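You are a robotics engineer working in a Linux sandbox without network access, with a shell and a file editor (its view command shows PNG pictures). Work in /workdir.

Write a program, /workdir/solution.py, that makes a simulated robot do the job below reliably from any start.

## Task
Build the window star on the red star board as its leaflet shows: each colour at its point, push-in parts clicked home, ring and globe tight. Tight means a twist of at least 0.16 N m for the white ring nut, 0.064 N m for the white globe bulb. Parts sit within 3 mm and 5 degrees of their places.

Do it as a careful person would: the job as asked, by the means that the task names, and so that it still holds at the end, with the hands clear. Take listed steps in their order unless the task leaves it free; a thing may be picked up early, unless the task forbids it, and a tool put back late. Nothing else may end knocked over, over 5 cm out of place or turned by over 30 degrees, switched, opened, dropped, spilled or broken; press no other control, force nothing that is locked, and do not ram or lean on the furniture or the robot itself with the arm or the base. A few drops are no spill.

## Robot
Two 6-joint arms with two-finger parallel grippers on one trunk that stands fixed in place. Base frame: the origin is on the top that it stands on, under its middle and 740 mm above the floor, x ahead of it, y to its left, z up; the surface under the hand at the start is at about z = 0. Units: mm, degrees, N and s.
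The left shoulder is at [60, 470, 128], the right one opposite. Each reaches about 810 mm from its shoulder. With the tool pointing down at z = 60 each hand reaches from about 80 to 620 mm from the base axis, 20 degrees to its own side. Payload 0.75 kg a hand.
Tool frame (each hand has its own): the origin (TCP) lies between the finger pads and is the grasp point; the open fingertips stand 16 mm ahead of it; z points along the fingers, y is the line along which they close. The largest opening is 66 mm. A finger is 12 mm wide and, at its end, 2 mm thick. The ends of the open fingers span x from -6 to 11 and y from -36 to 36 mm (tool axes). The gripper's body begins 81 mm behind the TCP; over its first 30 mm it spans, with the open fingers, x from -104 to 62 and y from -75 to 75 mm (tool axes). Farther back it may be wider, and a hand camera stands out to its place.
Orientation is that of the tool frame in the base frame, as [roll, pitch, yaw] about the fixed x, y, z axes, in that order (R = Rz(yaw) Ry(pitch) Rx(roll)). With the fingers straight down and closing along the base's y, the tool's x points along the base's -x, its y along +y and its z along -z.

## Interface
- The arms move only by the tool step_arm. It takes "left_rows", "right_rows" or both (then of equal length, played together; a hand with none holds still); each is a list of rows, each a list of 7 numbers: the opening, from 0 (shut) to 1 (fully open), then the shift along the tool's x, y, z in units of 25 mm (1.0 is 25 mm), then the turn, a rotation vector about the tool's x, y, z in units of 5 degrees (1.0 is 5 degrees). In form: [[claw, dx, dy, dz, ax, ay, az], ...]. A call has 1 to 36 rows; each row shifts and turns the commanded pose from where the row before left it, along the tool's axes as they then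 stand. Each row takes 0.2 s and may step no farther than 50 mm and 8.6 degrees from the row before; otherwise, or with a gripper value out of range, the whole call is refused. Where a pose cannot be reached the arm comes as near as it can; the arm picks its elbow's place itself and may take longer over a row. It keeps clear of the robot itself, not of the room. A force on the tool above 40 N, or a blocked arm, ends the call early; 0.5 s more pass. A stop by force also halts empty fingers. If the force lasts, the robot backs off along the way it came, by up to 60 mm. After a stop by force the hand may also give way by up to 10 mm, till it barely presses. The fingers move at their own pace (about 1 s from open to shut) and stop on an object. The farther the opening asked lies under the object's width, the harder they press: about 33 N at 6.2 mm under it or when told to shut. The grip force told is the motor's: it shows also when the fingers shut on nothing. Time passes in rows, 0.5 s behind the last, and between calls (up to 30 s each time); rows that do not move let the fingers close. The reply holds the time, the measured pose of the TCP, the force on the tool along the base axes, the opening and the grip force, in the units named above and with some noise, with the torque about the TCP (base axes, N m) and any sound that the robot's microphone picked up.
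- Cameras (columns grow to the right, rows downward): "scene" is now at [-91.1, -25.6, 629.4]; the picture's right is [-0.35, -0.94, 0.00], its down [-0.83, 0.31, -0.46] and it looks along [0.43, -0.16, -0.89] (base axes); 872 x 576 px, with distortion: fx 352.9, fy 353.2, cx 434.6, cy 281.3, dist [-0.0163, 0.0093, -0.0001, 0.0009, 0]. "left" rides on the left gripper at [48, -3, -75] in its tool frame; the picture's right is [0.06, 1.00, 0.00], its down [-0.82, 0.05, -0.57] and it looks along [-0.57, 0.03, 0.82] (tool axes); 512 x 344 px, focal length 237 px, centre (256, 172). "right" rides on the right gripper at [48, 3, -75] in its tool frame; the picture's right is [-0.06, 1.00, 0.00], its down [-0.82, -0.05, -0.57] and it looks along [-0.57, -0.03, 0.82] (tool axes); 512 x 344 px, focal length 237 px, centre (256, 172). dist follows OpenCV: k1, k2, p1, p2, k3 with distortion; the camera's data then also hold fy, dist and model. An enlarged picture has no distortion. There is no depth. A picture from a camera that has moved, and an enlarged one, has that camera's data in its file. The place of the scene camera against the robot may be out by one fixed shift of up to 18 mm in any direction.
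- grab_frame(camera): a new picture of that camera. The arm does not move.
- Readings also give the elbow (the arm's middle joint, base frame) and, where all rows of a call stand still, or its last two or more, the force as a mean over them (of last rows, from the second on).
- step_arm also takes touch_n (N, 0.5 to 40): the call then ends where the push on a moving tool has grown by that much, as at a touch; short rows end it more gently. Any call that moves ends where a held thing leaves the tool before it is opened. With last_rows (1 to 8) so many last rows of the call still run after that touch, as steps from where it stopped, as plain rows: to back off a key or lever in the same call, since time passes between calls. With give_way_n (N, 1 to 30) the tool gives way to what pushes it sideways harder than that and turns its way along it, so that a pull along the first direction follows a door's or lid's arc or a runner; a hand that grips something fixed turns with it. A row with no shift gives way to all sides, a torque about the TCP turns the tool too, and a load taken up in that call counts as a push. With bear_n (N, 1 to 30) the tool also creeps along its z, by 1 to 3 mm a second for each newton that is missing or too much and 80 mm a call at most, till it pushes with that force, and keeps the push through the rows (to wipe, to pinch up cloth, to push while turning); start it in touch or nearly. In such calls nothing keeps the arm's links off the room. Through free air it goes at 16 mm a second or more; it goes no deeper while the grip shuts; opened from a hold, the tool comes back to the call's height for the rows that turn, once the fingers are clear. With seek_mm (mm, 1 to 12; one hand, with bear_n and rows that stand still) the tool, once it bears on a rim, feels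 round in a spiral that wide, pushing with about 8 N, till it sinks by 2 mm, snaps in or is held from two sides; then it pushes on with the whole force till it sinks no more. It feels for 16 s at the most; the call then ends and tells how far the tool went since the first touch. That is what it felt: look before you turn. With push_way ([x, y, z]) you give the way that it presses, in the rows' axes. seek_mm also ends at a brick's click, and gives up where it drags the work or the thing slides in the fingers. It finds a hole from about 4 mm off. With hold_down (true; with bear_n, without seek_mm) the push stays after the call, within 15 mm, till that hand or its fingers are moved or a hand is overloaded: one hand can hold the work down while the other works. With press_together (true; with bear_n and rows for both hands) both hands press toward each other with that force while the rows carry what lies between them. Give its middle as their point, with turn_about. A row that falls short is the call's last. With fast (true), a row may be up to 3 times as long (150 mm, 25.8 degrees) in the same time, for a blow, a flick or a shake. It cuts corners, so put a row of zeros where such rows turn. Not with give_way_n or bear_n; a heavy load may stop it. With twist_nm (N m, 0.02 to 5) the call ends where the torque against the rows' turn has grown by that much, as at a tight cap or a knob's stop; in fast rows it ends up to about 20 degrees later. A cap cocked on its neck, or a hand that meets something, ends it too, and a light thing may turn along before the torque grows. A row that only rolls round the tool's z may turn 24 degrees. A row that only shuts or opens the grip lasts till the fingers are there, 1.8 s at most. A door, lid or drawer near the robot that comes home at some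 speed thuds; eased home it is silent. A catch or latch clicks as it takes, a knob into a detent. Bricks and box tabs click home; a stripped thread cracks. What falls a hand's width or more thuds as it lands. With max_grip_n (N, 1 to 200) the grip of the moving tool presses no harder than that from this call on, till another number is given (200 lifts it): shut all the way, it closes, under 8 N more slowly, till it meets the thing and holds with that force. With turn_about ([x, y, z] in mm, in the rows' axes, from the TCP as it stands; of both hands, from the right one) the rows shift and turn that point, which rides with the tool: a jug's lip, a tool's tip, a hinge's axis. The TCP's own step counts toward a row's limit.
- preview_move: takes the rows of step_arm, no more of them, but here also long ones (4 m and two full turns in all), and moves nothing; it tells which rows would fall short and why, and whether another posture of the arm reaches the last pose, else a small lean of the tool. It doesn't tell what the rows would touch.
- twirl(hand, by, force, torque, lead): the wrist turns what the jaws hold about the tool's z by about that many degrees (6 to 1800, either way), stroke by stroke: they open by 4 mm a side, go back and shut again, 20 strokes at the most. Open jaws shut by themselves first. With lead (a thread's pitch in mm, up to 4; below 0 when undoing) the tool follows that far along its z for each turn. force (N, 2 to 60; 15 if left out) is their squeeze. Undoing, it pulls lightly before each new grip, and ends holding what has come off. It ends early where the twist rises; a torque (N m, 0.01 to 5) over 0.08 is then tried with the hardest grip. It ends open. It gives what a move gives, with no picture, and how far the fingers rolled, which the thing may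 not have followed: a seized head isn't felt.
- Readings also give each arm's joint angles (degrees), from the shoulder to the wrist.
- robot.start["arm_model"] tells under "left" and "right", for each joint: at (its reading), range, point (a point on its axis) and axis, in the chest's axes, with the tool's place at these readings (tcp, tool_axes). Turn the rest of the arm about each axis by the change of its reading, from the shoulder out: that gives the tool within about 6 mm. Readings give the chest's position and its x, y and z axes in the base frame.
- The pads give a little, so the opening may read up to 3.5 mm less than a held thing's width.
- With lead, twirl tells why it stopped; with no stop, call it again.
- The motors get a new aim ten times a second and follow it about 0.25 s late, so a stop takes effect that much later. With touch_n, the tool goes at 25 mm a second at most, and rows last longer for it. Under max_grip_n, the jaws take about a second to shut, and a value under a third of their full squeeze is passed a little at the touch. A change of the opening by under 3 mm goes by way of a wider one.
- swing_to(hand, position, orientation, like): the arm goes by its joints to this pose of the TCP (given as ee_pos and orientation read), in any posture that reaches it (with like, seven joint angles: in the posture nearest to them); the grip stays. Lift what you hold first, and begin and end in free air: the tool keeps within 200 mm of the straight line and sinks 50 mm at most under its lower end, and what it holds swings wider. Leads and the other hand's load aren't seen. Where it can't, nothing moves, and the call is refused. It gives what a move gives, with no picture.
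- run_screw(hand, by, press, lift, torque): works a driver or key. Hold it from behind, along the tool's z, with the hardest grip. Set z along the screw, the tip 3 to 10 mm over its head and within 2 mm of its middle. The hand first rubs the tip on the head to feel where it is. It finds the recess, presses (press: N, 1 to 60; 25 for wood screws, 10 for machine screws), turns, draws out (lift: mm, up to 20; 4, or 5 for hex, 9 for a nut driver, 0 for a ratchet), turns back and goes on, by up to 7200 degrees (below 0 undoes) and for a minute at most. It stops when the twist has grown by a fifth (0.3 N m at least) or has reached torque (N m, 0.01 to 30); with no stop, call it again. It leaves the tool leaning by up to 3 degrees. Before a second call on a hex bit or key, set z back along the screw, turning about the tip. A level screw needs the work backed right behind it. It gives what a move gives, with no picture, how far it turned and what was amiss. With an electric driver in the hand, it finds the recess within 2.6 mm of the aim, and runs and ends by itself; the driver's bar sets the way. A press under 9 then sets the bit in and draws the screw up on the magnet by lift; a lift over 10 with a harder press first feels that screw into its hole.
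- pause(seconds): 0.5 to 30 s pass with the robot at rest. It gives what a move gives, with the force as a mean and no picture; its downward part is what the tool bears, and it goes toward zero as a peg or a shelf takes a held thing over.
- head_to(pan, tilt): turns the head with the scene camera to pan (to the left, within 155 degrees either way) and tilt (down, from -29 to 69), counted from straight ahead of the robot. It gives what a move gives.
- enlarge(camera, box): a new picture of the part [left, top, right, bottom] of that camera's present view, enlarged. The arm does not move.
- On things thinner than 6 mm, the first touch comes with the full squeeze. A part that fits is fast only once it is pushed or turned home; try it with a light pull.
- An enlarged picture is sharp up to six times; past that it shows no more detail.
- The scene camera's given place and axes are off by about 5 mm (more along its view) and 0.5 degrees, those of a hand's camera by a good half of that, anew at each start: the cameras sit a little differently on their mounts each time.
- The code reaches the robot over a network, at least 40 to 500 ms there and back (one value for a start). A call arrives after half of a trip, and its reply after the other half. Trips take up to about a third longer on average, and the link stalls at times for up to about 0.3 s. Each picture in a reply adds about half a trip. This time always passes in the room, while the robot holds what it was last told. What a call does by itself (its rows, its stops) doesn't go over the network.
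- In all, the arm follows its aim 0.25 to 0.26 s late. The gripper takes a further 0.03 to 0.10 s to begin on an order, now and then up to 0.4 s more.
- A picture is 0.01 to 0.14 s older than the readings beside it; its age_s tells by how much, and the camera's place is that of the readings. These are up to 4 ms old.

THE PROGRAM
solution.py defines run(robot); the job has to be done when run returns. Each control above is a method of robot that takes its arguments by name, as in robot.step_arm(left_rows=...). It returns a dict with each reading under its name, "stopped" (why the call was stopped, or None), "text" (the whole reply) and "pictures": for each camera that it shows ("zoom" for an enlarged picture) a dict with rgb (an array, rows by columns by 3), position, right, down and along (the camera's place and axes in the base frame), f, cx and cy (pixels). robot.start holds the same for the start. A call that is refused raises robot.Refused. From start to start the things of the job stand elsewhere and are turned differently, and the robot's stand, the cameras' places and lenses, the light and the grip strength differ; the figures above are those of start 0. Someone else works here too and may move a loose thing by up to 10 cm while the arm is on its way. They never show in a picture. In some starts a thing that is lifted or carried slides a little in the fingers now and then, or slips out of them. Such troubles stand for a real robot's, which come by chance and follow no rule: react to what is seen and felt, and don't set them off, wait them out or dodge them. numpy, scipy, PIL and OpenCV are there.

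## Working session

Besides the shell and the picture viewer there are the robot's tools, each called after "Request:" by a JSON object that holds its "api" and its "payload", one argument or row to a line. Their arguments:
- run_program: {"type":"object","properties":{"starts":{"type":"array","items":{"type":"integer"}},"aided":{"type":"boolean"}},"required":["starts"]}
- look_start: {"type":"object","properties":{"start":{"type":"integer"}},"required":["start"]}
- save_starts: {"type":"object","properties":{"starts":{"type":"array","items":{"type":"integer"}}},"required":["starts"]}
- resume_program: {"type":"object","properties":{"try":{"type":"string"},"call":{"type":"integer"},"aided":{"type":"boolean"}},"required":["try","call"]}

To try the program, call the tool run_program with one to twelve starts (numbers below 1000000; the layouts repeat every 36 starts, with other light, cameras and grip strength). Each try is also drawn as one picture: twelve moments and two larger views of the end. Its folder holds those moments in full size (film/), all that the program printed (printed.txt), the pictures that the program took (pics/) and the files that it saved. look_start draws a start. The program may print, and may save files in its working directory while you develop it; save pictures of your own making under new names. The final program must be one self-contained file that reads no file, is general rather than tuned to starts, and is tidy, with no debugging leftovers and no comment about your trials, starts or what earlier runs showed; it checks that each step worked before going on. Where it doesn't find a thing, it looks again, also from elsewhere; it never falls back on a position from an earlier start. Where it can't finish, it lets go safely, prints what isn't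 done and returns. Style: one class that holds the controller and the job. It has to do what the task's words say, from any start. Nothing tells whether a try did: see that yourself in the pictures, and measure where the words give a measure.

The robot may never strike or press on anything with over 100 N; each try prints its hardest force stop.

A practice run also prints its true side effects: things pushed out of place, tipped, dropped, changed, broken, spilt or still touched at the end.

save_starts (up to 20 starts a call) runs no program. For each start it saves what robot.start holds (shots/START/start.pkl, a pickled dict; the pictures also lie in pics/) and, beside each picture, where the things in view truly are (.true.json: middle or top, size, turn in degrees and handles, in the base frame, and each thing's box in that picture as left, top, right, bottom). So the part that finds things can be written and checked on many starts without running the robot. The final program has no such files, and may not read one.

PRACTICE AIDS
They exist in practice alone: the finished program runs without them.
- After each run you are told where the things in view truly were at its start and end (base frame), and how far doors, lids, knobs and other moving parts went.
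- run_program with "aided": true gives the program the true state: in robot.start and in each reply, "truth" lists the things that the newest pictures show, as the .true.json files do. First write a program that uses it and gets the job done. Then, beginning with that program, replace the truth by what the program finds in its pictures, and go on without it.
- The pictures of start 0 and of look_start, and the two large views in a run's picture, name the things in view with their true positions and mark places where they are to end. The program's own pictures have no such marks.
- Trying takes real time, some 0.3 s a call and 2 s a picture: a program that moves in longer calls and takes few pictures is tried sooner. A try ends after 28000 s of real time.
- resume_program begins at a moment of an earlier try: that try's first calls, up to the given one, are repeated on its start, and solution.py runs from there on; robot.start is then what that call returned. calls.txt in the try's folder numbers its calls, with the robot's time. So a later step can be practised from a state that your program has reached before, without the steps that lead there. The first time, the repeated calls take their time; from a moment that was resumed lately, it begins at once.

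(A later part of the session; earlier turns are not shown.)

Request:
{"api": "run_program", "payload": {
  "starts": [0,1,2,4,5,8],
  "aided": true
}}

```text
start 0: the program ran to its end; ended at 588 s after 382 calls; force stops 0; side effects: none; picture: runs/021_start0/film.png
truly, at the start (base frame, mm): gold star middle [404.0, 210.0, 19.0], turned -90.0 degrees; silver reflector cup middle [231.0, -189.0, 15.0], turned -25.0 degrees; silver reflector cup middle [390.0, -572.0, 7.0], turned -136.0 degrees; silver reflector cup middle [280.0, -388.0, 18.0], turned 171.0 degrees; silver reflector cup middle [440.0, -501.0, 18.0], turned 31.0 degrees; silver reflector cup middle [405.0, -255.0, 18.0], turned -90.0 degrees; glass fuse middle [229.0, -128.0, 3.0], turned 103.0 degrees; white lamp holder middle [269.0, -330.0, 36.0], turned -119.0 degrees; white ring nut middle [356.0, -464.0, 17.0], turned -138.0 degrees; white globe bulb middle [313.0, -259.0, 41.0], turned -29.0 degrees; green lamp sleeve middle [194.0, -370.0, 20.0], turned -174.0 degrees; yellow push-in bulb middle [206.0, -521.0, 27.0], turned -13.0 degrees; green lamp sleeve middle [467.0, -284.0, 31.0], turned 113.0 degrees; red push-in bulb middle [514.0, -562.0, 27.0], turned 42.0 degrees; green lamp sleeve middle [298.0, -517.0, 31.0], turned 31.0 degrees; blue push-in bulb middle [384.0, -403.0, 38.0], turned 119.0 degrees
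truly, at the end (base frame, mm): gold star middle [404.0, 210.0, 19.0], turned -90.0 degrees; silver reflector cup middle [178.0, -25.0, 7.0], turned 71.0 degrees; silver reflector cup middle [390.0, -572.0, 7.0], turned -136.0 degrees; silver reflector cup middle [280.0, -388.0, 18.0], turned 171.0 degrees; silver reflector cup middle [440.0, -501.0, 18.0], turned 31.0 degrees; silver reflector cup middle [405.0, -255.0, 18.0], turned -90.0 degrees; glass fuse middle [229.0, -128.0, 3.0], turned 103.0 degrees; white lamp holder middle [269.0, -330.0, 36.0], turned -119.0 degrees; white ring nut middle [356.0, -464.0, 17.0], turned -138.0 degrees; white globe bulb middle [313.0, -259.0, 41.0], turned -29.0 degrees; green lamp sleeve middle [194.0, -370.0, 20.0], turned -174.0 degrees; yellow push-in bulb middle [206.0, -521.0, 27.0], turned -13.0 degrees; green lamp sleeve middle [467.0, -284.0, 31.0], turned 113.0 degrees; red push-in bulb middle [514.0, -562.0, 27.0], turned 42.0 degrees; green lamp sleeve middle [298.0, -517.0, 31.0], turned 31.0 degrees; blue push-in bulb middle [384.0, -403.0, 38.0], turned 119.0 degrees
Stopped: gave up on the glass fuse.
Not done: 1 glass fuse, 1 white lamp holder, 5 green lamp sleeve, 1 gold star, 1 white ring nut, 5 silver reflector cup, 1 yellow bulb, 1 red bulb, 1 blue bulb, 1 orange bulb, 1 purple bulb, 1 white globe bulb

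start 1: the program ran to its end; ended at 1615 s after 1106 calls; force stops 0; side effects: none; picture: runs/021_start1/film.png
truly, at the start (base frame, mm): gold star middle [404.0, 210.0, 19.0], turned -90.0 degrees; silver reflector cup middle [201.0, -40.0, 7.0], turned 83.0 degrees; silver reflector cup middle [346.0, -247.0, 18.0], turned 118.0 degrees; silver reflector cup middle [335.0, -399.0, 18.0], turned -90.0 degrees; silver reflector cup middle [267.0, -249.0, 18.0], turned 124.0 degrees; silver reflector cup middle [405.0, -255.0, 18.0], turned -90.0 degrees; glass fuse middle [262.0, 178.0, 14.0], turned 142.0 degrees; white lamp holder middle [496.0, -556.0, 25.0], turned 98.0 degrees; white ring nut middle [427.0, -322.0, 17.0], turned -153.0 degrees; white globe bulb middle [450.0, -488.0, 41.0], turned 59.0 degrees; green lamp sleeve middle [221.0, -438.0, 20.0], turned 32.0 degrees; yellow push-in bulb middle [334.0, -509.0, 38.0], turned -87.0 degrees; green lamp sleeve middle [180.0, -279.0, 20.0], turned 80.0 degrees; red push-in bulb middle [436.0, -406.0, 38.0], turned -123.0 degrees; green lamp sleeve middle [215.0, -137.0, 20.0], turned 51.0 degrees; blue push-in bulb middle [268.0, -353.0, 38.0], turned 66.0 degrees
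truly, at the end (base frame, mm): gold star middle [376.0, -95.0, 45.0], turned -163.0 degrees; silver reflector cup middle [396.0, -16.0, 48.0], turned 83.0 degrees; silver reflector cup middle [316.0, -41.0, 48.0], turned -136.0 degrees; silver reflector cup middle [394.0, -154.0, 48.0], turned 2.0 degrees; silver reflector cup middle [314.0, -127.0, 48.0], turned 102.0 degrees; silver reflector cup middle [445.0, -85.0, 48.0], turned -126.0 degrees; white lamp holder middle [373.0, -85.0, 48.0], turned 33.0 degrees; white ring nut middle [373.0, -85.0, 59.0], turned -154.0 degrees; white globe bulb middle [373.0, -85.0, 87.0], turned -140.0 degrees; green lamp sleeve middle [314.0, -126.0, 43.0], turned 68.0 degrees; yellow push-in bulb middle [445.0, -86.0, 78.0], turned -27.0 degrees; green lamp sleeve middle [315.0, -42.0, 43.0], turned 79.0 degrees; red push-in bulb middle [396.0, -17.0, 78.0], turned -88.0 degrees; green lamp sleeve middle [445.0, -86.0, 43.0], turned 25.0 degrees; blue push-in bulb middle [315.0, -42.0, 78.0], turned 90.0 degrees; green lamp sleeve middle [394.0, -154.0, 43.0], turned -129.0 degrees
glass fuse: the fingers did not close on the part.
white globe bulb: the part does not go home.
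The star is built.

start 2: the program ran to its end; ended at 1071 s after 828 calls; force stops 0; side effects: none; picture: runs/021_start2/film.png
truly, at the start (base frame, mm): gold star middle [389.0, 194.0, 19.0], turned -80.0 degrees; silver reflector cup middle [267.0, -398.0, 18.0], turned 180.0 degrees; silver reflector cup middle [199.0, -285.0, 7.0], turned -73.0 degrees; silver reflector cup middle [487.0, -564.0, 7.0], turned 27.0 degrees; silver reflector cup middle [181.0, -410.0, 7.0], turned 148.0 degrees; silver reflector cup middle [430.0, -244.0, 18.0], turned 70.0 degrees; glass fuse middle [184.0, -161.0, 3.0], turned 98.0 degrees; white lamp holder middle [262.0, -473.0, 36.0], turned 163.0 degrees; white ring nut middle [367.0, -334.0, 17.0], turned -15.0 degrees; white globe bulb middle [294.0, -576.0, 30.0], turned -159.0 degrees; green lamp sleeve middle [321.0, -266.0, 31.0], turned -11.0 degrees; yellow push-in bulb middle [451.0, -301.0, 38.0], turned -92.0 degrees; green lamp sleeve middle [317.0, -477.0, 31.0], turned -163.0 degrees; red push-in bulb middle [226.0, -203.0, 27.0], turned -170.0 degrees; green lamp sleeve middle [282.0, -337.0, 31.0], turned 135.0 degrees; blue push-in bulb middle [516.0, -365.0, 38.0], turned 139.0 degrees
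truly, at the end (base frame, mm): gold star middle [376.0, -96.0, 45.0], turned -163.0 degrees; silver reflector cup middle [315.0, -42.0, 48.0], turned -25.0 degrees; silver reflector cup middle [395.0, -16.0, 48.0], turned 131.0 degrees; silver reflector cup middle [394.0, -154.0, 48.0], turned 52.0 degrees; silver reflector cup middle [314.0, -127.0, 48.0], turned 160.0 degrees; silver reflector cup middle [445.0, -85.0, 48.0], turned -13.0 degrees; white lamp holder middle [373.0, -85.0, 48.0], turned -152.0 degrees; white ring nut middle [373.0, -85.0, 59.0], turned -10.0 degrees; white globe bulb middle [373.0, -85.0, 87.0], turned -146.0 degrees; green lamp sleeve middle [445.0, -85.0, 43.0], turned -10.0 degrees; yellow push-in bulb middle [445.0, -85.0, 78.0], turned -65.0 degrees; green lamp sleeve middle [395.0, -154.0, 43.0], turned -127.0 degrees; red push-in bulb middle [395.0, -17.0, 78.0], turned -168.0 degrees; green lamp sleeve middle [395.0, -17.0, 43.0], turned 160.0 degrees; blue push-in bulb middle [315.0, -42.0, 78.0], turned -159.0 degrees; green lamp sleeve middle [314.0, -127.0, 43.0], turned -34.0 degrees
The star is built.

start 4: the program ran to its end; ended at 3372 s after 3032 calls; force stops 6, the hardest at 50 N; side effects: none; picture: runs/021_start4/film.png
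truly, at the start (base frame, mm): gold star middle [404.0, 210.0, 19.0], turned -90.0 degrees; silver reflector cup middle [388.0, -246.0, 18.0], turned 37.0 degrees; silver reflector cup middle [416.0, -320.0, 18.0], turned 177.0 degrees; silver reflector cup middle [198.0, -412.0, 7.0], turned 61.0 degrees; silver reflector cup middle [326.0, -406.0, 18.0], turned -25.0 degrees; silver reflector cup middle [245.0, -263.0, 18.0], turned 123.0 degrees; glass fuse middle [197.0, 5.0, 3.0], turned 2.0 degrees; white lamp holder middle [386.0, -422.0, 36.0], turned -4.0 degrees; white ring nut middle [322.0, -565.0, 6.0], turned 148.0 degrees; white globe bulb middle [321.0, -488.0, 41.0], turned -3.0 degrees; green lamp sleeve middle [199.0, -118.0, 20.0], turned 114.0 degrees; yellow push-in bulb middle [469.0, -406.0, 38.0], turned -32.0 degrees; green lamp sleeve middle [190.0, -237.0, 20.0], turned 54.0 degrees; red push-in bulb middle [489.0, -261.0, 40.0], turned -90.0 degrees; green lamp sleeve middle [325.0, -250.0, 31.0], turned -135.0 degrees; blue push-in bulb middle [478.0, -533.0, 38.0], turned 38.0 degrees
truly, at the end (base frame, mm): gold star middle [405.0, 211.0, 19.0], turned -90.0 degrees; silver reflector cup middle [388.0, -245.0, 18.0], turned 37.0 degrees; silver reflector cup middle [416.0, -319.0, 18.0], turned 177.0 degrees; silver reflector cup middle [198.0, -412.0, 7.0], turned 61.0 degrees; silver reflector cup middle [339.0, -359.0, 18.0], turned -49.0 degrees; silver reflector cup middle [245.0, -262.0, 18.0], turned 123.0 degrees; glass fuse middle [307.0, -454.0, 55.0], turned 49.0 degrees; white lamp holder middle [337.0, -485.0, 66.0], turned -8.0 degrees; white ring nut middle [339.0, -578.0, 6.0], turned 159.0 degrees; white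 globe bulb middle [330.0, -404.0, 27.0], turned 47.0 degrees; green lamp sleeve middle [398.0, -446.0, 70.0], turned 61.0 degrees; yellow push-in bulb middle [469.0, -405.0, 38.0], turned -32.0 degrees; green lamp sleeve middle [320.0, -416.0, 78.0], turned -17.0 degrees; red push-in bulb middle [489.0, -260.0, 40.0], turned -90.0 degrees; green lamp sleeve middle [393.0, -528.0, 49.0], turned 174.0 degrees; blue push-in bulb middle [478.0, -532.0, 38.0], turned 38.0 degrees
green lamp sleeve: the part does not go home.
While freeing the right hand: stopped in row 2 (right hand): the force on the tool passed its limit at 48 N (the readings are from after the stop); the commanded pose is now the measured one.
While freeing the right hand: stopped in row 2 (right hand): the force on the tool passed its limit at 46 N (the readings are from after the stop); the commanded pose is now the measured one.
While freeing the right hand: stopped in row 2 (right hand): the force on the tool passed its limit at 50 N (the readings are from after the stop); the commanded pose is now the measured one.
green lamp sleeve: the part is not where it was.
green lamp sleeve: the part does not go home.
green lamp sleeve: the part does not go home.
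green lamp sleeve: the part does not go home.
green lamp sleeve: stopped in row 1 (right hand): the force on the tool passed its limit at 40 N (the readings are from after the stop); the commanded pose is now the measured one.
green lamp sleeve: the part does not go home.
green lamp sleeve: the part does not go home.
green lamp sleeve: stopped in row 1 (right hand): the force on the tool passed its limit at 42 N (the readings are from after the stop); the commanded pose is now the measured one.
green lamp sleeve: the part does not go home.
green lamp sleeve: the part does not go home.
green lamp sleeve: the part does not go home.
green lamp sleeve: stopped in row 1 (right hand): the force on the tool passed its limit at 40 N (the readings are from after the stop); the commanded pose is now the measured one.
green lamp sleeve: the part does not go home.
green lamp sleeve: the part does not go home.
green lamp sleeve: the part does not go home.
Stopped: gave up on the green lamp sleeve.
Not done: 3 green lamp sleeve, 1 gold star, 1 white ring nut, 5 silver reflector cup, 1 yellow bulb, 1 red bulb, 1 blue bulb, 1 orange bulb, 1 purple bulb, 1 white globe bulb

start 5: the program ran to its end; ended at 555 s after 410 calls; force stops 0; side effects: none; picture: runs/021_start5/film.png
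truly, at the start (base frame, mm): gold star middle [368.0, 248.0, 19.0], turned -90.0 degrees; silver reflector cup middle [247.0, -555.0, 7.0], turned -1.0 degrees; silver reflector cup middle [287.0, -469.0, 18.0], turned 52.0 degrees; silver reflector cup middle [335.0, -543.0, 14.0], turned -104.0 degrees; silver reflector cup middle [184.0, -408.0, 7.0], turned -61.0 degrees; silver reflector cup middle [202.0, -314.0, 7.0], turned 78.0 degrees; glass fuse middle [513.0, 99.0, 14.0], turned 75.0 degrees; white lamp holder middle [376.0, -322.0, 36.0], turned 44.0 degrees; white ring nut middle [327.0, -397.0, 17.0], turned -76.0 degrees; white globe bulb middle [356.0, -251.0, 41.0], turned 40.0 degrees; green lamp sleeve middle [283.0, -307.0, 31.0], turned 101.0 degrees; yellow push-in bulb middle [401.0, -545.0, 27.0], turned -74.0 degrees; green lamp sleeve middle [456.0, -274.0, 31.0], turned -102.0 degrees; red push-in bulb middle [187.0, -189.0, 27.0], turned 67.0 degrees; green lamp sleeve middle [202.0, -139.0, 20.0], turned -17.0 degrees; blue push-in bulb middle [532.0, -447.0, 22.0], turned 72.0 degrees
truly, at the end (base frame, mm): gold star middle [368.0, 248.0, 19.0], turned -90.0 degrees; silver reflector cup middle [247.0, -555.0, 7.0], turned -1.0 degrees; silver reflector cup middle [287.0, -469.0, 18.0], turned 52.0 degrees; silver reflector cup middle [335.0, -543.0, 14.0], turned -104.0 degrees; silver reflector cup middle [184.0, -408.0, 7.0], turned -61.0 degrees; silver reflector cup middle [202.0, -314.0, 7.0], turned 78.0 degrees; glass fuse middle [513.0, 99.0, 14.0], turned 75.0 degrees; white lamp holder middle [376.0, -322.0, 36.0], turned 44.0 degrees; white ring nut middle [327.0, -397.0, 17.0], turned -76.0 degrees; white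 globe bulb middle [416.0, -269.0, 41.0], turned 105.0 degrees; green lamp sleeve middle [283.0, -307.0, 31.0], turned 101.0 degrees; yellow push-in bulb middle [401.0, -545.0, 27.0], turned -74.0 degrees; green lamp sleeve middle [179.0, -24.0, 20.0], turned -41.0 degrees; red push-in bulb middle [187.0, -189.0, 27.0], turned 67.0 degrees; green lamp sleeve middle [202.0, -139.0, 20.0], turned -17.0 degrees; blue push-in bulb middle [532.0, -447.0, 22.0], turned 72.0 degrees
Stopped: gave up on the glass fuse.
Not done: 1 glass fuse, 1 white lamp holder, 5 green lamp sleeve, 1 gold star, 1 white ring nut, 5 silver reflector cup, 1 yellow bulb, 1 red bulb, 1 blue bulb, 1 orange bulb, 1 purple bulb, 1 white globe bulb

start 8: the program ran to its end; ended at 1562 s after 1133 calls; force stops 0; side effects: none; picture: runs/021_start8/film.png
truly, at the start (base frame, mm): gold star middle [404.0, 210.0, 19.0], turned -90.0 degrees; silver reflector cup middle [260.0, -250.0, 18.0], turned 57.0 degrees; silver reflector cup middle [180.0, -275.0, 7.0], turned 175.0 degrees; silver reflector cup middle [403.0, -545.0, 13.0], turned -20.0 degrees; silver reflector cup middle [227.0, -477.0, 13.0], turned -111.0 degrees; silver reflector cup middle [323.0, -250.0, 18.0], turned 101.0 degrees; glass fuse middle [184.0, -133.0, 3.0], turned -124.0 degrees; white lamp holder middle [360.0, -375.0, 36.0], turned 126.0 degrees; white ring nut middle [157.0, -194.0, 6.0], turned -60.0 degrees; white globe bulb middle [207.0, -544.0, 30.0], turned 110.0 degrees; green lamp sleeve middle [324.0, -559.0, 20.0], turned -22.0 degrees; yellow push-in bulb middle [252.0, -307.0, 38.0], turned -44.0 degrees; green lamp sleeve middle [520.0, -341.0, 31.0], turned 179.0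 degrees; red push-in bulb middle [519.0, -272.0, 38.0], turned -45.0 degrees; green lamp sleeve middle [419.0, -318.0, 31.0], turned -133.0 degrees; blue push-in bulb middle [229.0, -359.0, 27.0], turned -73.0 degrees
truly, at the end (base frame, mm): gold star middle [377.0, -95.0, 45.0], turned -163.0 degrees; silver reflector cup middle [396.0, -16.0, 48.0], turned -100.0 degrees; silver reflector cup middle [316.0, -41.0, 48.0], turned -101.0 degrees; silver reflector cup middle [314.0, -126.0, 48.0], turned -75.0 degrees; silver reflector cup middle [395.0, -153.0, 48.0], turned -36.0 degrees; silver reflector cup middle [446.0, -86.0, 48.0], turned 66.0 degrees; white lamp holder middle [373.0, -85.0, 48.0], turned 159.0 degrees; white ring nut middle [373.0, -85.0, 59.0], turned -103.0 degrees; white globe bulb middle [373.0, -85.0, 87.0], turned -5.0 degrees; green lamp sleeve middle [394.0, -154.0, 43.0], turned -35.0 degrees; yellow push-in bulb middle [445.0, -86.0, 78.0], turned -28.0 degrees; green lamp sleeve middle [397.0, -17.0, 43.0], turned -133.0 degrees; red push-in bulb middle [397.0, -17.0, 78.0], turned 3.0 degrees; green lamp sleeve middle [445.0, -86.0, 43.0], turned -119.0 degrees; blue push-in bulb middle [316.0, -41.0, 78.0], turned -49.0 degrees; green lamp sleeve middle [316.0, -41.0, 43.0], turned 125.0 degrees
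white globe bulb: the part has come off its thread.
white globe bulb: the part does not go home.
white globe bulb: the part is not where it was.
The star is built.
```

```bash
cd /workdir; for s in 0 5; do egrep -v "lower|push|sight|fingers" runs/021_start$s/log.txt | cut -c1-700 | head -24; done
```

```text
[7 5s] board [380.25 -86.13  10.06] [ 0.13 -0.13  0.53] 0.87
[13 5s] SURVEY 20 holder [ 279 -333   36] m1.29 t0; yellow [ 218 -524   27] m1.17 t0; star [399 210  11] m1.16 t0; sleeve [ 476 -560   20] m1.15 t0; sleeve [ 204 -373   20] m1.13 t0; sleeve [ 310 -520   31] m1.12 t0; red [ 527 -563   27] m1.12 t0; orange [ 459 -391   38] m1.11 t0; sleeve [ 233 -272   20] m1.11 t0; nut [ 368 -466   17] m1.11 t0; sleeve [ 477 -285   31] m1.09 t0; cup [ 291 -391   18] m1.07 t0; globe [ 323 -261   41] m1.07 t0; cup [ 403 -575    7] m1.05 t0; cup [ 453 -503   18] m1.05 t0; cup [ 415 -257   18] m1.04 t0; purple [ 458 -241   38] m1.04 t0; blue [ 395 -405   38] m1.03 t0; cup [ 239 -192   16] m1.02 t42++; fuse [ 237 -131    3] m1.00 t90
[13 5s] STATE survey
[13 5s] PLAN cup right 4.42 [ 239.11 -192.26   15.96] tilts 42 3 0 rest [184.7  -27.92   7.  ] merit 1.02 2
[23 43s] look cup [ 0.54  0.01 -1.87  1.35  1.26  1.17] 1.08 err [ 0.7 -0.5 -0.9] tilt 41/45
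[32 55s] grip 36.9 [-0.17 -2.05  0.38  0.62 -0.44 -0.35] err [ 1.8 -2.5 -0.9] tilt 41/41
[46 74s] PLAN cup right 4.1 [184.7  -27.92   7.  ] tilts 0 0 0 rest [184.7  -27.92   7.  ] merit 1.0 0
[48 81s] look cup [-6.08 14.59 -0.26  0.28  0.02  0.  ] 0.86 err [ 0.3  0.9 -0.3] tilt 0/0
[48 81s] PLAN cup right 4.11 [178.62 -13.33   6.74] tilts 0 0 0 rest [184.7  -27.92   7.  ] merit 1.0 0
[50 88s] look cup [-0.12 -0.12 -0.28  0.08 -0.01 -0.  ] 1.18 err [ 0.2  0.8 -0.5] tilt 0/0
[58 99s] grip 35.7 [-1.57 -0.23 -1.76  0.08 -0.13  0.04] err [ 0.2  0.8 -0.5] tilt 0/0
[73 117s] PLAN cup right 4.1 [184.7  -27.92   7.  ] tilts 0 0 0 rest [184.7  -27.92   7.  ] merit 1.0 0
[75 124s] look cup [-0.12  1.59 -0.23  0.21 -0.06  0.  ] 1.16 err [ 0.2  0.9 -0.2] tilt 0/0
[83 135s] grip 35.7 [-2.27  0.09 -2.82 -0.36 -0.57 -0.38] err [ 0.2  0.9 -0.2] tilt 0/0
[96 151s] PLAN cup right 4.1 [184.7  -27.92   7.  ] tilts 0 0 0 rest [184.7  -27.92   7.  ] merit 1.0 0
[98 158s] look cup [ 0.87  0.99 -0.29  0.2  -0.04  0.  ] 1.14 err [ 0.2  0.3 -0.3] tilt 0/0
[106 169s] grip 35.7 [-0.38 -0.26 -1.92  0.03 -0.35 -0.28] err [ 0.2 -0.7 -0.3] tilt 0/0
[119 184s] PLAN cup right 4.1 [184.7  -27.92   7.  ] tilts 0 0 0 rest [184.7  -27.92   7.  ] merit 1.0 0
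[121 192s] look cup [ 1.47 -0.36 -0.53  0.14 -0.02  0.  ] 1.15 err [ 0.8  0.9 -0.5] tilt 0/0
[129 203s] grip 35.1 [ 1.58  0.58  1.16 -0.07  0.43 -0.2 ] err [-0.2  0.9 -0.5] tilt 0/0
[142 219s] PLAN cup right 4.1 [184.7  -27.92   7.  ] tilts 0 0 0 rest [184.7  -27.92   7.  ] merit 1.0 0
[144 227s] look cup [ 1.46 -0.01 -0.86  0.15  0.02  0.  ] 1.16 err [ 0.8  1.3 -0.9] tilt 0/0
[154 240s] grip 35.7 [-2.29  0.25 -1.35 -0.11 -0.67 -0.28] err [ 0.8  1.3 -0.9] tilt 0/0
[167 256s] PLAN cup right 4.1 [184.7  -27.92   7.  ] tilts 0 0 0 rest [184.7  -27.92   7.  ] merit 1.0 0
[7 8s] board [382.03 -80.97   6.4 ] [-0.22 -0.27  0.23] 0.89
[14 8s] SURVEY 20 holder [ 387 -319   36] m1.26 t0; star [366 253  11] m1.16 t0; sleeve [ 211 -136   20] m1.16 t0; yellow [ 413 -542   27] m1.15 t0+; sleeve [ 198 -243   20] m1.12 t0; cup [ 212 -312    7] m1.11 t0; fuse [523 104  14] m1.11 t90; orange [ 526 -555   27] m1.11 t0; red [ 196 -186   27] m1.10 t0; sleeve [ 473 -505   31] m1.09 t0; globe [ 366 -248   41] m1.08 t0; cup [ 299 -467   18] m1.08 t0; sleeve [ 293 -304   31] m1.07 t0; purple [ 277 -400   38] m1.07 t0; cup [ 195 -406    7] m1.06 t0; cup [ 346 -539   15] m1.05 t35; cup [ 259 -553    7] m1.05 t0; nut [ 338 -394   17] m1.03 t0; sleeve [ 467 -270   31] m1.03 t0; blue [ 545 -444   22] m1.02 t75
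[14 8s] STATE survey
[14 8s] PLAN sleeve right 4.02 [ 467.05 -270.35   31.  ] tilts 0 0 0 rest [186.8  -21.74  20.  ] merit 1.03 0
[23 43s]   > step_arm {'heard': 'thud'} 
[24 43s] look sleeve [-0.76  0.43  1.75 -0.04 -0.13  0.  ] 0.88 err [0.8 0.  1.7] tilt 0/0
[33 55s] grip 15.0 [-0.62 -0.29 -0.11  0.   -0.25 -0.05] err [ 0.8 -1.   1.7] tilt 0/0
[46 72s] PLAN sleeve right 4.1 [186.8  -21.74  20.  ] tilts 0 0 0 rest [186.8  -21.74  20.  ] merit 1.0 0
[48 77s] look sleeve [ 0.01  1.   -0.75 -0.14 -0.    0.  ] 0.98 err [ 0.3 -0.7 -0.8] tilt 0/0
[57 88s] grip 19.5 [-0.19 -0.51 -2.01 -0.4  -0.16 -0.54] err [ 1.3  1.3 -0.8] tilt 0/0
[70 103s] PLAN sleeve right 4.1 [186.8  -21.74  20.  ] tilts 0 0 0 rest [186.8  -21.74  20.  ] merit 1.0 0
[72 108s] look sleeve [-1.11 -0.78 -0.69 -0.11  0.01  0.  ] 0.97 err [ 0.2 -0.5 -0.7] tilt 0/0
[80 119s] grip 14.5 [-1.38 -0.05 -0.29 -0.11 -0.66 -0.33] err [ 0.2 -0.5 -0.7] tilt 0/0
[94 135s] PLAN sleeve right 4.1 [186.8  -21.74  20.  ] tilts 0 0 0 rest [186.8  -21.74  20.  ] merit 1.0 0
[96 139s] look sleeve [-1.58 -0.21 -0.6  -0.06  0.04  0.  ] 0.95 err [-0.3 -0.9 -0.6] tilt 0/0
[104 150s] grip 14.5 [-1.22  0.41 -1.14  0.11 -0.38 -0.05] err [-0.3 -0.9 -0.6] tilt 0/1
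[116 164s] PLAN sleeve right 4.1 [186.8  -21.74  20.  ] tilts 0 0 0 rest [186.8  -21.74  20.  ] merit 1.0 0
[118 168s] look sleeve [ 0.12  2.64 -0.78 -0.16 -0.03 -0.  ] 0.97 err [-0.6 -0.1 -0.8] tilt 0/0
[128 181s] grip 19.5 [-1.12 -0.33 -2.28 -0.09 -0.32  0.06] err [ 0.4 -0.1 -0.8] tilt 0/0
[142 196s] PLAN sleeve right 4.1 [186.8  -21.74  20.  ] tilts 0 0 0 rest [186.8  -21.74  20.  ] merit 1.0 0
[144 202s] look sleeve [-3.7  -0.13 -0.61 -0.15  0.01  0.  ] 0.96 err [-0.4 -0.8 -0.6] tilt 0/0
[153 213s] grip 19.5 [-2.19 -0.27 -2.47 -0.42 -0.15  0.15] err [ 0.6 -0.8 -0.6] tilt 0/0
[168 230s] PLAN sleeve right 4.1 [186.8  -21.74  20.  ] tilts 0 0 0 rest [186.8  -21.74  20.  ] merit 1.0 0
[170 235s] look sleeve [-0.2   1.88 -0.45 -0.1   0.01  0.  ] 0.96 err [ 0.1 -0.8 -0.5] tilt 0/0
```

View /workdir/runs/021_start1/film.png

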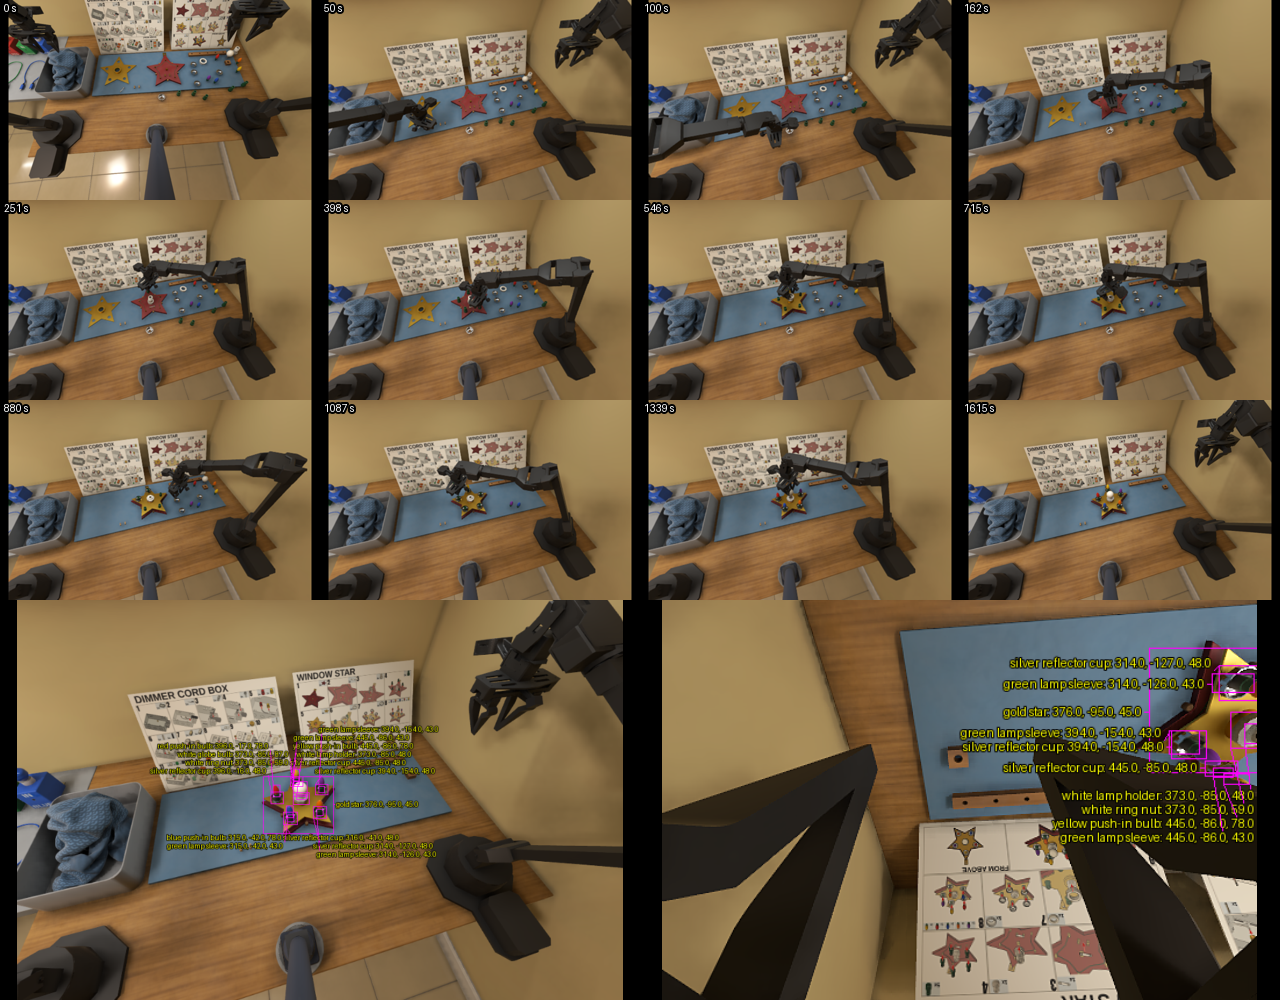

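```bash
cd /workdir && for s in 1 2 8 4; do echo == $s; egrep "PRESSED" runs/021_start$s/log.txt | head -44 | awk '{printf "%s:%s:%s%s ", substr($4,1,3),$5,$6,($7==""?"":"/"$7)}'; echo; done; egrep -v "lower|sight|fingers" runs/021_start4/log.txt | awk '/PLAN sleeve/{n++} n>=1' | cut -c1-200 | head -90
```

```text
== 1
fus:0:0.18/snap hol:0:0.8/snap sle:0:1.3/snap sle:0:0.07/snap sle:0:0.6/snap sle:0:0.31/snap sle:0:1.0/snap sta:0:0.19 nut:0:-0.55 cup:0:0.79 cup:0:1.47 cup:0:-0.08 cup:0:0.28 cup:0:-0.07 yel:0:1.39/snap red:0:13.35 red:1:1.31/snap blu:0:10.07 blu:1:1.84/snap ora:0:2.21/snap pur:0:0.93/snap glo:1:8.04 glo:2:8.03 glo:3:7.69 glo:4:8.36 glo:5:7.6 glo:0:-0.09 
== 2
fus:0:1.68/snap hol:0:7.2 hol:1:14.49 hol:2:14.09 hol:3:13.88 hol:4:1.37/snap sle:0:2.1/snap sle:0:1.08/snap sle:0:1.43/snap sle:0:1.99/snap sle:0:1.19/snap sta:0:0.71 nut:0:0.5 cup:0:0.84 cup:0:1.66 cup:0:0.58 cup:0:1.66 cup:0:1.05 yel:0:2.1/snap red:0:1.65/snap blu:0:1.87/snap ora:0:1.17/snap pur:0:1.21/snap glo:0:-0.02 
== 8
fus:0:0.71/snap hol:0:0.67/snap sle:0:1.41/snap sle:0:0.99/snap sle:0:1.39/snap sle:0:-0.55/snap sle:0:1.51/snap sta:0:1.26 nut:0:0.07 cup:0:0.6 cup:0:1.03 cup:0:-0.19 cup:0:0.7 cup:0:20.78 cup:1:21.04 cup:2:20.84 cup:3:22.17 cup:4:1.22 yel:0:12.38 yel:1:12.1 yel:2:1.55/snap red:0:0.72/snap blu:0:0.89/snap ora:0:-0.92/snappop pur:2:0.7/snap glo:2:7.09 glo:3:-0.91 glo:1:0.35 
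== 4
fus:0:1.37/snap hol:0:1.44/snap sle:0:1.08/snap sle:0:0.57/snap sle:0:7.06/snap sle:1:9.49 sle:2:-4.41 sle:3:5.64 sle:4:5.4 sle:5:6.03 sle:0:-11.86 sle:1:-11.33 sle:2:-11.58 sle:3:-11.46 sle:4:-11.47 sle:5:-11.49 sle:0:-11.79 sle:1:-11.39 sle:2:-11.5 sle:3:-11.54 sle:4:-11.45 sle:5:-11.25 sle:0:-24.9 sle:2:-11.62 sle:3:-11.48 sle:4:-11.45 sle:5:-11.33 sle:0:-12.3 sle:0:-23.88 sle:2:-11.35 sle:3:-11.62 sle:4:-11.32 sle:5:-11.53 sle:0:-24.34 sle:3:-11.42 sle:4:-11.53 sle:5:-11.48 sle:0:-11.47 sle:1:-11.43 sle:2:-11.61 sle:3:-11.66 sle:4:-11.6 sle:0:-24.24 sle:2:-11.48 
[90 114s] PLAN sleeve right 1.03 [ 328.73 -241.52   31.  ] tilts 0 15 15 rest None merit 1.04 0
[92 118s] look sleeve [-0.45 -0.13  0.88 -0.18 -0.04  0.  ] 0.97 err [ 0.5 -0.4  0.9] tilt 0/0
[100 132s] grip 14.3 [-0.68  0.49 -0.    0.17  0.02  0.14] err [-0.5  0.6  0.9] tilt 0/1
[104 136s] held [ 0.2  -0.49  0.61  0.46 -0.95 -0.12] 0.66 err [-0.1 -0.1  0.9] tilt 1/1
[110 143s]   push 0.0 [-0.29 -0.23 11.74] -0.21  T [444, -86, 54] 0 -146
[111 144s]   push 0.0 [ 0.36  0.46 10.77] 0.08  T [445, -85, 53] 0 -146
[112 144s]   push 0.0 [-0.14 -0.43  9.26] -0.19  T [444, -86, 51] 0 -146
[113 145s]   push 0.0 [0.48 0.01 8.86] -0.26  T [445, -85, 51] 0 -146
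[114 146s]   push 0.0 [ 0.02 -0.33  6.9 ] -0.11  T [445, -86, 49] 0 -146
[115 147s]   push 0.0 [ 0.08 -0.36  6.  ] 0.22  T [445, -86, 48] 0 -146
[116 148s]   push 0.0 [ 0.2  -0.47  4.4 ] -0.41  T [445, -86, 46] 0 -146
[117 149s]   push 0.0 [ 0.   -0.38  3.6 ] -0.16  T [445, -86, 46] 0 -146
[118 150s]   push 0.0 [-0.08 -0.49  2.4 ] -0.24  T [445, -86, 44] 0 -146
[119 151s]   push 0.0 [ 0.08 -0.38  2.  ] 2.74  T [445, -86, 44] 0 -146
[120 152s]   > step_arm {'heard': 'snap'} 
[120 152s]   push 2.0 [ 0.51 -0.04  1.08] 6.69 snap T [445, -86, 43] 0 -146
[121 153s] PRESSED sleeve 0 1.08 snap
[124 156s] look sleeve [ 0.33  0.02  0.4  -0.16 -0.04  0.  ] 0.92 err [0.  0.8 0.5] tilt 0/0
[124 156s] STATE DONE sleeve T [445, -86, 43] 0 -146
[124 156s] PLAN sleeve right 1.02 [ 202.68 -108.88   20.  ] tilts 0 15 15 rest None merit 1.13 0
[126 159s] look sleeve [-0.4  -0.03 -0.2  -0.12 -0.05  0.  ] 1.02 err [ 0.1 -0.  -0.2] tilt 0/0
[134 173s] grip 14.5 [ 0.61 -0.64 -0.12  0.3   0.07 -0.04] err [ 0.1 -1.  -0.2] tilt 0/0
[138 178s] held [-0.84  0.63  0.57 -0.42  0.16  0.11] 0.7 err [0.5 0.6 0.9] tilt 1/1
[145 186s]   push 0.0 [ 0.12 -0.56  9.68] -0.63  T [395, -18, 52] 0 101
[146 187s]   push 0.0 [0.25 0.17 8.77] 0.56  T [395, -17, 51] 0 101
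[147 188s]   push 0.0 [-0.04  0.27  8.47] -0.39  T [394, -17, 51] 0 101
[148 189s]   push 0.0 [-0.29  0.14  4.16] 0.21  T [394, -17, 47] 0 102
[149 190s]   push 0.0 [-0.1   0.56  1.78] 1.42  T [395, -17, 44] 0 101
[150 191s]   push 0.0 [0.   0.56 1.68] 1.46  T [395, -17, 44] 0 101
[151 192s]   > step_arm {'heard': 'snap'} 
[151 192s]   push 0.0 [0.4  0.25 0.57] 6.68 snap T [395, -17, 43] 0 101
[152 193s] PRESSED sleeve 0 0.57 snap
[155 195s] look sleeve [ 0.5   0.56  0.   -0.17 -0.07 -0.  ] 0.89 err [0.3 0.5 0.4] tilt 0/0
[155 195s] STATE DONE sleeve T [395, -17, 43] 0 101
[155 195s] PLAN sleeve right 0.2 [ 193.3  -227.95   20.  ] tilts 0 0 0 rest None merit 1.08 0
[157 199s] look sleeve [ 0.07  0.41 -0.29 -0.17 -0.06  0.  ] 0.92 err [ 0.6  0.3 -0.3] tilt 0/0
[165 209s] grip 19.4 [-1.4  -0.07 -1.11  0.35 -0.45  0.13] err [ 0.6  0.3 -0.3] tilt 0/0
[169 213s] held [ 0.31  0.04 -0.34 -0.03 -0.09 -0.  ] 0.7 err [-0.5  0.3  0.2] tilt 1/1
[175 221s]   push 0.0 [ 0.05 -0.41 13.16] 1.51  T [315, -44, 49] 2 35
[176 222s]   push 0.0 [-0.27 -0.17 11.88] 2.51  T [315, -44, 48] 2 35
[177 222s]   push 0.0 [ 0.15  0.23 10.18] 1.45  T [315, -43, 46] 2 35
[178 223s]   push 0.0 [0.49 0.09 9.77] 0.55  T [316, -43, 46] 2 35
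[179 224s]   push 0.0 [0.73 0.03 8.96] -1.55  T [316, -43, 45] 2 35
[180 225s]   push 0.0 [0.63 0.03 8.86] -1.21  T [315, -43, 45] 2 35
[181 226s]   push 0.0 [0.43 0.23 8.56] -1.36  T [315, -43, 45] 2 35
[182 227s]   push 0.0 [0.61 0.33 7.75] -0.66  T [315, -43, 44] 2 35
[183 228s]   > step_arm {'heard': 'snap'} 
[183 228s]   push 0.0 [-0.13  0.27  7.06] 0.81 snap T [315, -43, 43] 1 34
[184 229s] PRESSED sleeve 0 7.06 snap
[188 231s] held [-1.86 -0.42  5.32  0.56 -7.68  0.03] 0.35 err [0.7 1.8 1.1] tilt 8/2
[193 237s]   push 0.0 [ 0.21  0.24 15.57] 0.06  T [314, -44, 58] 6 34
[194 238s]   push 0.0 [ 0.06  0.74 13.38] 1.88  T [314, -43, 56] 6 34
[195 239s]   push 0.0 [-0.06  0.69 11.18] 1.38  T [314, -43, 54] 5 33
[196 240s]   push 0.0 [-0.06  0.7   9.49] 5.86  T [314, -43, 52] 4 33
[197 241s]   push 0.0 [-0.06  0.8   9.49] 6.57  T [314, -43, 52] 4 33
[198 242s] PRESSED sleeve 1 9.49 
[202 245s] held [ 1.81  0.47  0.55 -1.4   3.89 -0.24] 0.56 err [-0.3  0.7  0.7] tilt 4/4
[214 259s]   push 0.0 [ 0.22 -0.13 12.88] -0.14  T [315, -43, 55] 0 33
[215 260s]   push 0.0 [ 0.74  0.82 12.18] 0.65  T [316, -43, 55] 0 33
[216 261s]   push 0.0 [0.02 0.57 8.98] -0.26  T [315, -43, 51] 0 32
[217 262s]   push 0.0 [-0.07 -0.03  5.48] 0.33  T [315, -43, 48] 0 32
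[218 263s]   push 0.0 [-0.04  0.27  2.08] -0.07  T [315, -43, 44] 0 32
[219 264s]   push 0.0 [-0.23  0.27  0.48] 6.64  T [315, -43, 43] 0 32
[220 264s]   push 0.0 [-0.23  0.27  0.48] 7.02  T [315, -43, 43] 0 32
[221 265s]   push 2.0 [-0.18  0.32  0.59] 7.49  T [315, -43, 43] 0 32
[222 266s]   push 4.0 [-0.17  0.32  0.49] 12.54  T [315, -43, 43] 0 32
[223 267s]   push 6.0 [-0.18  0.31  0.5 ] 13.04  T [315, -43, 43] 0 32
[224 268s]   push 10.0 [-0.12  0.46  0.52] 19.54  T [315, -43, 43] 0 32
[225 269s]   push 14.0 [-0.23  0.   -2.16] 21.63  T [315, -43, 43] 0 29
[226 270s]   push 14.0 [-0.27 -0.04 -4.05] 21.81  T [315, -43, 43] 0 27
[227 271s]   push 14.0 [-0.31  0.2  -4.33] 26.24  T [315, -43, 43] 0 26
[228 272s]   push 18.0 [-0.26  0.25 -4.41] 30.43  T [315, -43, 43] 0 26
[229 273s] PRESSED sleeve 2 -4.41 
[233 276s] held [-2.38  0.15 -3.38 -0.56 -5.18 -0.07] 0.37 err [ 1.7  3.1 -1.1] tilt 10/5
[245 291s]   push 0.0 [-0.51 -0.67 12.87] -0.35  T [314, -45, 57] 5 26
[246 292s]   push 0.0 [-0.   -0.42 10.76] -1.19  T [315, -44, 55] 5 26
[247 293s]   push 0.0 [-0.09 -0.42  8.16] -0.5  T [315, -44, 53] 5 26
[248 294s]   push 0.0 [ 0.04 -0.27  7.76] 0.49  T [315, -44, 52] 5 26
[249 294s]   push 0.0 [0.31 0.42 6.66] 4.36  T [315, -44, 51] 5 26
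[250 295s]   push 0.0 [0.35 0.38 6.54] 5.89  T [315, -44, 51] 5 26
[251 296s]   push 2.0 [0.34 0.47 6.46] 10.3  T [315, -44, 51] 5 26
[252 297s]   push 4.0 [0.33 0.71 6.36] 11.71  T [315, -43, 51] 5 26
[253 298s]   push 6.0 [0.33 0.71 6.36] 14.79  T [315, -43, 51] 5 26
[254 299s]   push 10.0 [-0.06  0.89  6.09] 19.36  T [315, -43, 51] 5 26
[255 300s]   push 14.0 [-0.3   1.03  5.82] 23.81  T [314, -43, 50] 5 26
[256 300s]   push 18.0 [-0.31  1.13  5.72] 29.35  T [314, -43, 50] 5 26
[257 301s]   push 22.0 [-0.31  1.52  5.64] 35.27  T [314, -43, 50] 5 26
[258 303s] PRESSED sleeve 3 5.64 
[262 306s] held [-0.06  0.14 -0.04 -0.32  0.04 -0.05] 0.37 err [ 1.4  3.3 -0.5] tilt 9/4
[268 314s]   push 0.0 [ 0.4   0.31 13.62] 0.69  T [313, -45, 58] 5 26
```

```bash
cd /workdir && echo S8; egrep -v "lower|sight|fingers" runs/021_start8/log.txt | awk '/PLAN orange/{n++} n>=1' | awk '/PLAN globe/{g=1} !(g && /push/)' | cut -c1-190 | head -100
```

```text
S8
[811 1074s] PLAN orange right 2.45 [ 511.92 -507.29   38.  ] tilts 0 15 15 rest None merit 1.04 0
[813 1080s] look orange [-0.41  0.14  1.58 -0.27  0.02  0.  ] 0.78 
[821 1091s] grip 16.2 [ 0.81  0.51  1.54  0.01 -0.26  0.36] 
[824 1097s] held [ 2.81 -0.06 -3.53 -1.14 -4.84  0.29] 0.47 
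[824 1097s] mouth [-0.31  0.45 -0.11] 0.82 69.08
[829 1104s]   push 0.0 [-0.19  1.48 14.28] 1.81  
[830 1105s]   push 2.0 [-0.96 -0.04  9.93] 0.12  
[831 1106s]   push 0 [-0.79  0.42  8.01] 1.32  
[832 1107s]   push 0 [-1.17  0.04  6.  ] 0.62  
[833 1108s]   push 0 [-1.   -0.1   5.31] 3.9  
[834 1109s]   push 2 [-0.98 -0.2   4.02] 6.5  
[835 1110s]   push 2 [-0.88 -0.2   3.92] 7.64  
[836 1110s]   push 4 [-0.85  0.03  3.51] 12.05  
[837 1111s]   push 6 [-1.36  0.18  2.24] 13.3  
[838 1112s]   push 6 [-1.36  0.18  2.14] 14.31  
[839 1113s]   push 10 [-1.5   0.28  1.83] 17.44  
[840 1114s]   > step_arm {'heard': 'snap'} 
[840 1114s]   push 14 [-1.79 -0.55 -0.92] 23.29 snap 
[841 1116s]   > step_arm {'heard': 'pop'} 
[841 1116s] PRESSED orange 0 -0.92 snappop
[844 1118s] look orange [-0.72 -0.12  1.6  -0.12  0.06  0.  ] 0.65 
[844 1118s] STATE DONE orange 
[844 1118s] PLAN purple right 1.96 [ 515.43 -462.23   38.  ] tilts 0 15 15 rest None merit 1.11 0
[846 1123s] look purple [ 0.5   0.92 -0.8   0.25 -0.08 -0.  ] 0.55 
[854 1134s] grip 14.4 [-1.07 -0.24 -0.   -0.07 -0.55 -0.37] 
[857 1138s] held [ -1.07  -0.08   0.06   3.45 -31.64   0.15] 0.56 
[857 1138s] mouth [-0.53 -0.05 -0.1 ] 0.75 63.31
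[859 1142s] held [ 2.31  0.22 -2.3  -3.45 36.4   0.43] 0.45 
[859 1142s] mouth [0. 0. 0.] 0.0 0.0
[861 1146s] held [-1.11  0.08  0.43 -0.34 -2.49  0.09] 0.5 
[861 1146s] mouth [-0.55 -0.25 -0.14] 0.62 52.27
[866 1152s]   push 0.0 [-1.03  1.03 13.49] -0.72  
[867 1153s]   push 0.0 [-0.43  0.35 10.69] 1.36  
[868 1154s]   push 0.0 [-0.94 -0.17  7.49] 2.08  
[869 1155s]   push 0.0 [-0.88 -0.22  5.1 ] 1.07  
[870 1156s]   push 0.0 [-0.89 -0.43  2.9 ] 1.96  
[871 1157s]   push 0.0 [-0.86 -0.2   1.6 ] 1.93  
[872 1158s]   > step_arm {'heard': 'snap'} 
[872 1158s]   push 0.0 [-1.17 -0.23  0.7 ] 5.41 snap 
[873 1159s] PRESSED purple 2 0.7 snap
[876 1161s] look purple [-0.7   0.07  1.68 -0.18  0.07  0.  ] 0.72 
[876 1161s] STATE DONE purple 
[876 1161s] PLAN globe right 0.8 [ 206.85 -532.57   30.  ] tilts 0 15 15 rest None merit 1.08 0
[878 1167s] look globe [ 0.79 -0.52  1.38  0.05 -0.11 -0.  ] 0.88 err [ 1.4 -0.9  1.4] tilt 0/0
[886 1178s] grip 37.6 [-1.55 -0.12 -0.48 -0.02 -0.24  0.16] err [ 0.4 -1.9  1.4] tilt 0/1
[889 1186s] held [ -0.88   0.34  -0.21  -1.01 -11.7    0.15] 0.6 err [1.4 1.6 1.5] tilt 12/1
[889 1186s] mouth [ 0.17 -0.1   0.84] 0.8 62.66
[891 1188s] held [ -1.99  -0.26   0.01   1.32 -10.97   0.09] 0.71 err [3.  3.  0.8] tilt 11/12
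[891 1188s] mouth [-0.03 -0.11  0.9 ] 0.82 68.96
[893 1192s] held [-0.16  0.05  0.05 -0.24 -0.7  -0.04] 0.81 err [ 2.2 -2.9 -0.2] tilt 1/22
[893 1192s] mouth [0.16 0.56 0.48] 0.78 57.21
[910 1212s] PRESSED globe 2 7.09 
[913 1214s] held [-0.16 -0.06 -0.01  0.3  -0.9   0.05] 0.87 err [ 2.  -3.   0.3] tilt 2/23
[913 1214s] mouth [0.2  0.41 0.62] 0.85 71.32
[934 1239s] PRESSED globe 3 -0.91 
[937 1242s] look globe [-4.96  4.19 -0.09 -0.   -0.   -0.  ] -0.07 
[945 1260s] TROUBLE globe the part has come off its thread
[954 1269s] SURVEY 20 globe [251 126  28] m0.97 t70+
[954 1269s] STATE survey
[954 1269s] PLAN globe left 8.17 [250.53 126.    27.62] tilts 70 35 35 rest None merit 0.97 1
[956 1279s] look globe [-2.2   0.61 -0.72  5.18  6.97  3.3 ] 0.8 err [-3.6 -4.3 -0.1] tilt 62/71
[965 1291s] grip 37.8 [ 1.07  1.02 -0.68  0.31  0.22  0.01] err [-3.6 -5.3 -0.1] tilt 62/71
[968 1298s] held [ -3.87  -0.83   1.93   0.86 -27.82  -0.33] 0.5 err [ 5.6 -2.7  0.8] tilt 26/28
[968 1298s] mouth [-1.02 -0.81  0.42] 0.55 27.95
[968 1298s] TROUBLE globe the part does not go home
[995 1329s] SURVEY 20 globe [188 -11  26] m0.99 t127++
[995 1329s] STATE survey
[995 1329s] PLAN globe right 9.8 [187.52 -11.38  26.06] tilts 127 2 5 rest [176.64 -72.94  16.56] merit 0.99 2
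[997 1341s] look globe [-0.46 -0.95 -0.77  1.8  -1.53  1.29] 0.88 err [-0.2 -0.1  1.3] tilt 125/117
[1005 1352s] grip 38.0 [-0.8  -0.1  -2.54 -0.03  0.1   0.13] err [ 0.8 -1.1  2.3] tilt 125/116
[1019 1370s] PLAN globe right 5.39 [176.64 -72.94  16.56] tilts 70 35 35 rest None merit 1.0 0
[1021 1373s] look globe [-6.77  0.51  0.01 -3.32  1.58 -4.33] -0.08 err [-21.5  26.8   0.6] tilt 73/71
[1021 1373s] TROUBLE globe the part is not where it was
[1035 1381s] SURVEY 20 globe [190 -98  19] m0.87 t60+
[1035 1381s] STATE survey
[1035 1381s] PLAN globe right 3.82 [189.7  -97.64  19.29] tilts 60 25 35 rest None merit 0.87 1
[1037 1393s] look globe [ 2.07 -1.15 -4.57  0.79 -0.69  0.74] 0.87 err [ 0.4  0.4 -1.3] tilt 59/71
[1045 1404s] grip 37.6 [ 0.16 -0.86 -0.29 -0.04 -0.1   0.14] err [ 1.4  0.4 -1.3] tilt 59/71
[1048 1410s] held [ 2.36  0.97 -0.73 -0.14 10.74  0.12] 0.5 err [-0.5 -0.4  0.6] tilt 11/12
[1048 1410s] mouth [0.19 0.   0.19] 0.57 22.18
[1050 1415s] held [ 0.14  0.01 -0.1   0.05 -0.61 -0.05] 0.45 err [-0.7  0.5  0.5] tilt 0/1
[1050 1415s] mouth [0. 0. 0.] 0.0 0.0
[1070 1438s] PRESSED globe 1 0.35 
[1073 1441s] look globe [-0.15  0.96  0.54  0.1   0.09 -0.  ] 0.73 err [0.2 0.3 0.5] tilt 0/0
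[1083 1470s] stroke False 304.32 38.0 0.11 [0.04 1.72 3.02] T [373, -85, 92] 0 -113
[1095 1496s] stroke False 608.4 38.1 0.13 [-0.28  1.69 -3.5 ] T [373, -85, 90] 0 -57
[1107 1519s] stroke False 912.62 38.7 0.22 [-0.27 -0.5  -1.09] T [373, -85, 87] 0 -1
[1114 1530s]   > step_arm {'stopped': 'stopped in row 3 (right hand): the torque grew by the amount asked; the commanded pose is now the measured one', 'stopped in row 3 (right hand)': 'the 
[1114 1530s] stroke True 919.43 38.0 -0.22 [-1.86 -0.9   0.64] T [373, -85, 88] 0 3
[1116 1532s]   tighten -152.86 0.0
[1117 1534s]   tighten -152.42 0.17
[1118 1535s]   tighten -151.42 0.16
[1119 1537s]   tighten -150.68 0.25
[1120 1538s]   tighten -149.63 0.2
[1121 1540s]   tighten -149.33 0.19
[1122 1542s]   tighten -148.64 0.23
[1123 1543s]   tighten -147.54 0.23
[1124 1545s]   tighten -146.84 0.23
[1125 1546s]   tighten -145.8 0.24
[1126 1548s]   tighten -145.01 0.25
```

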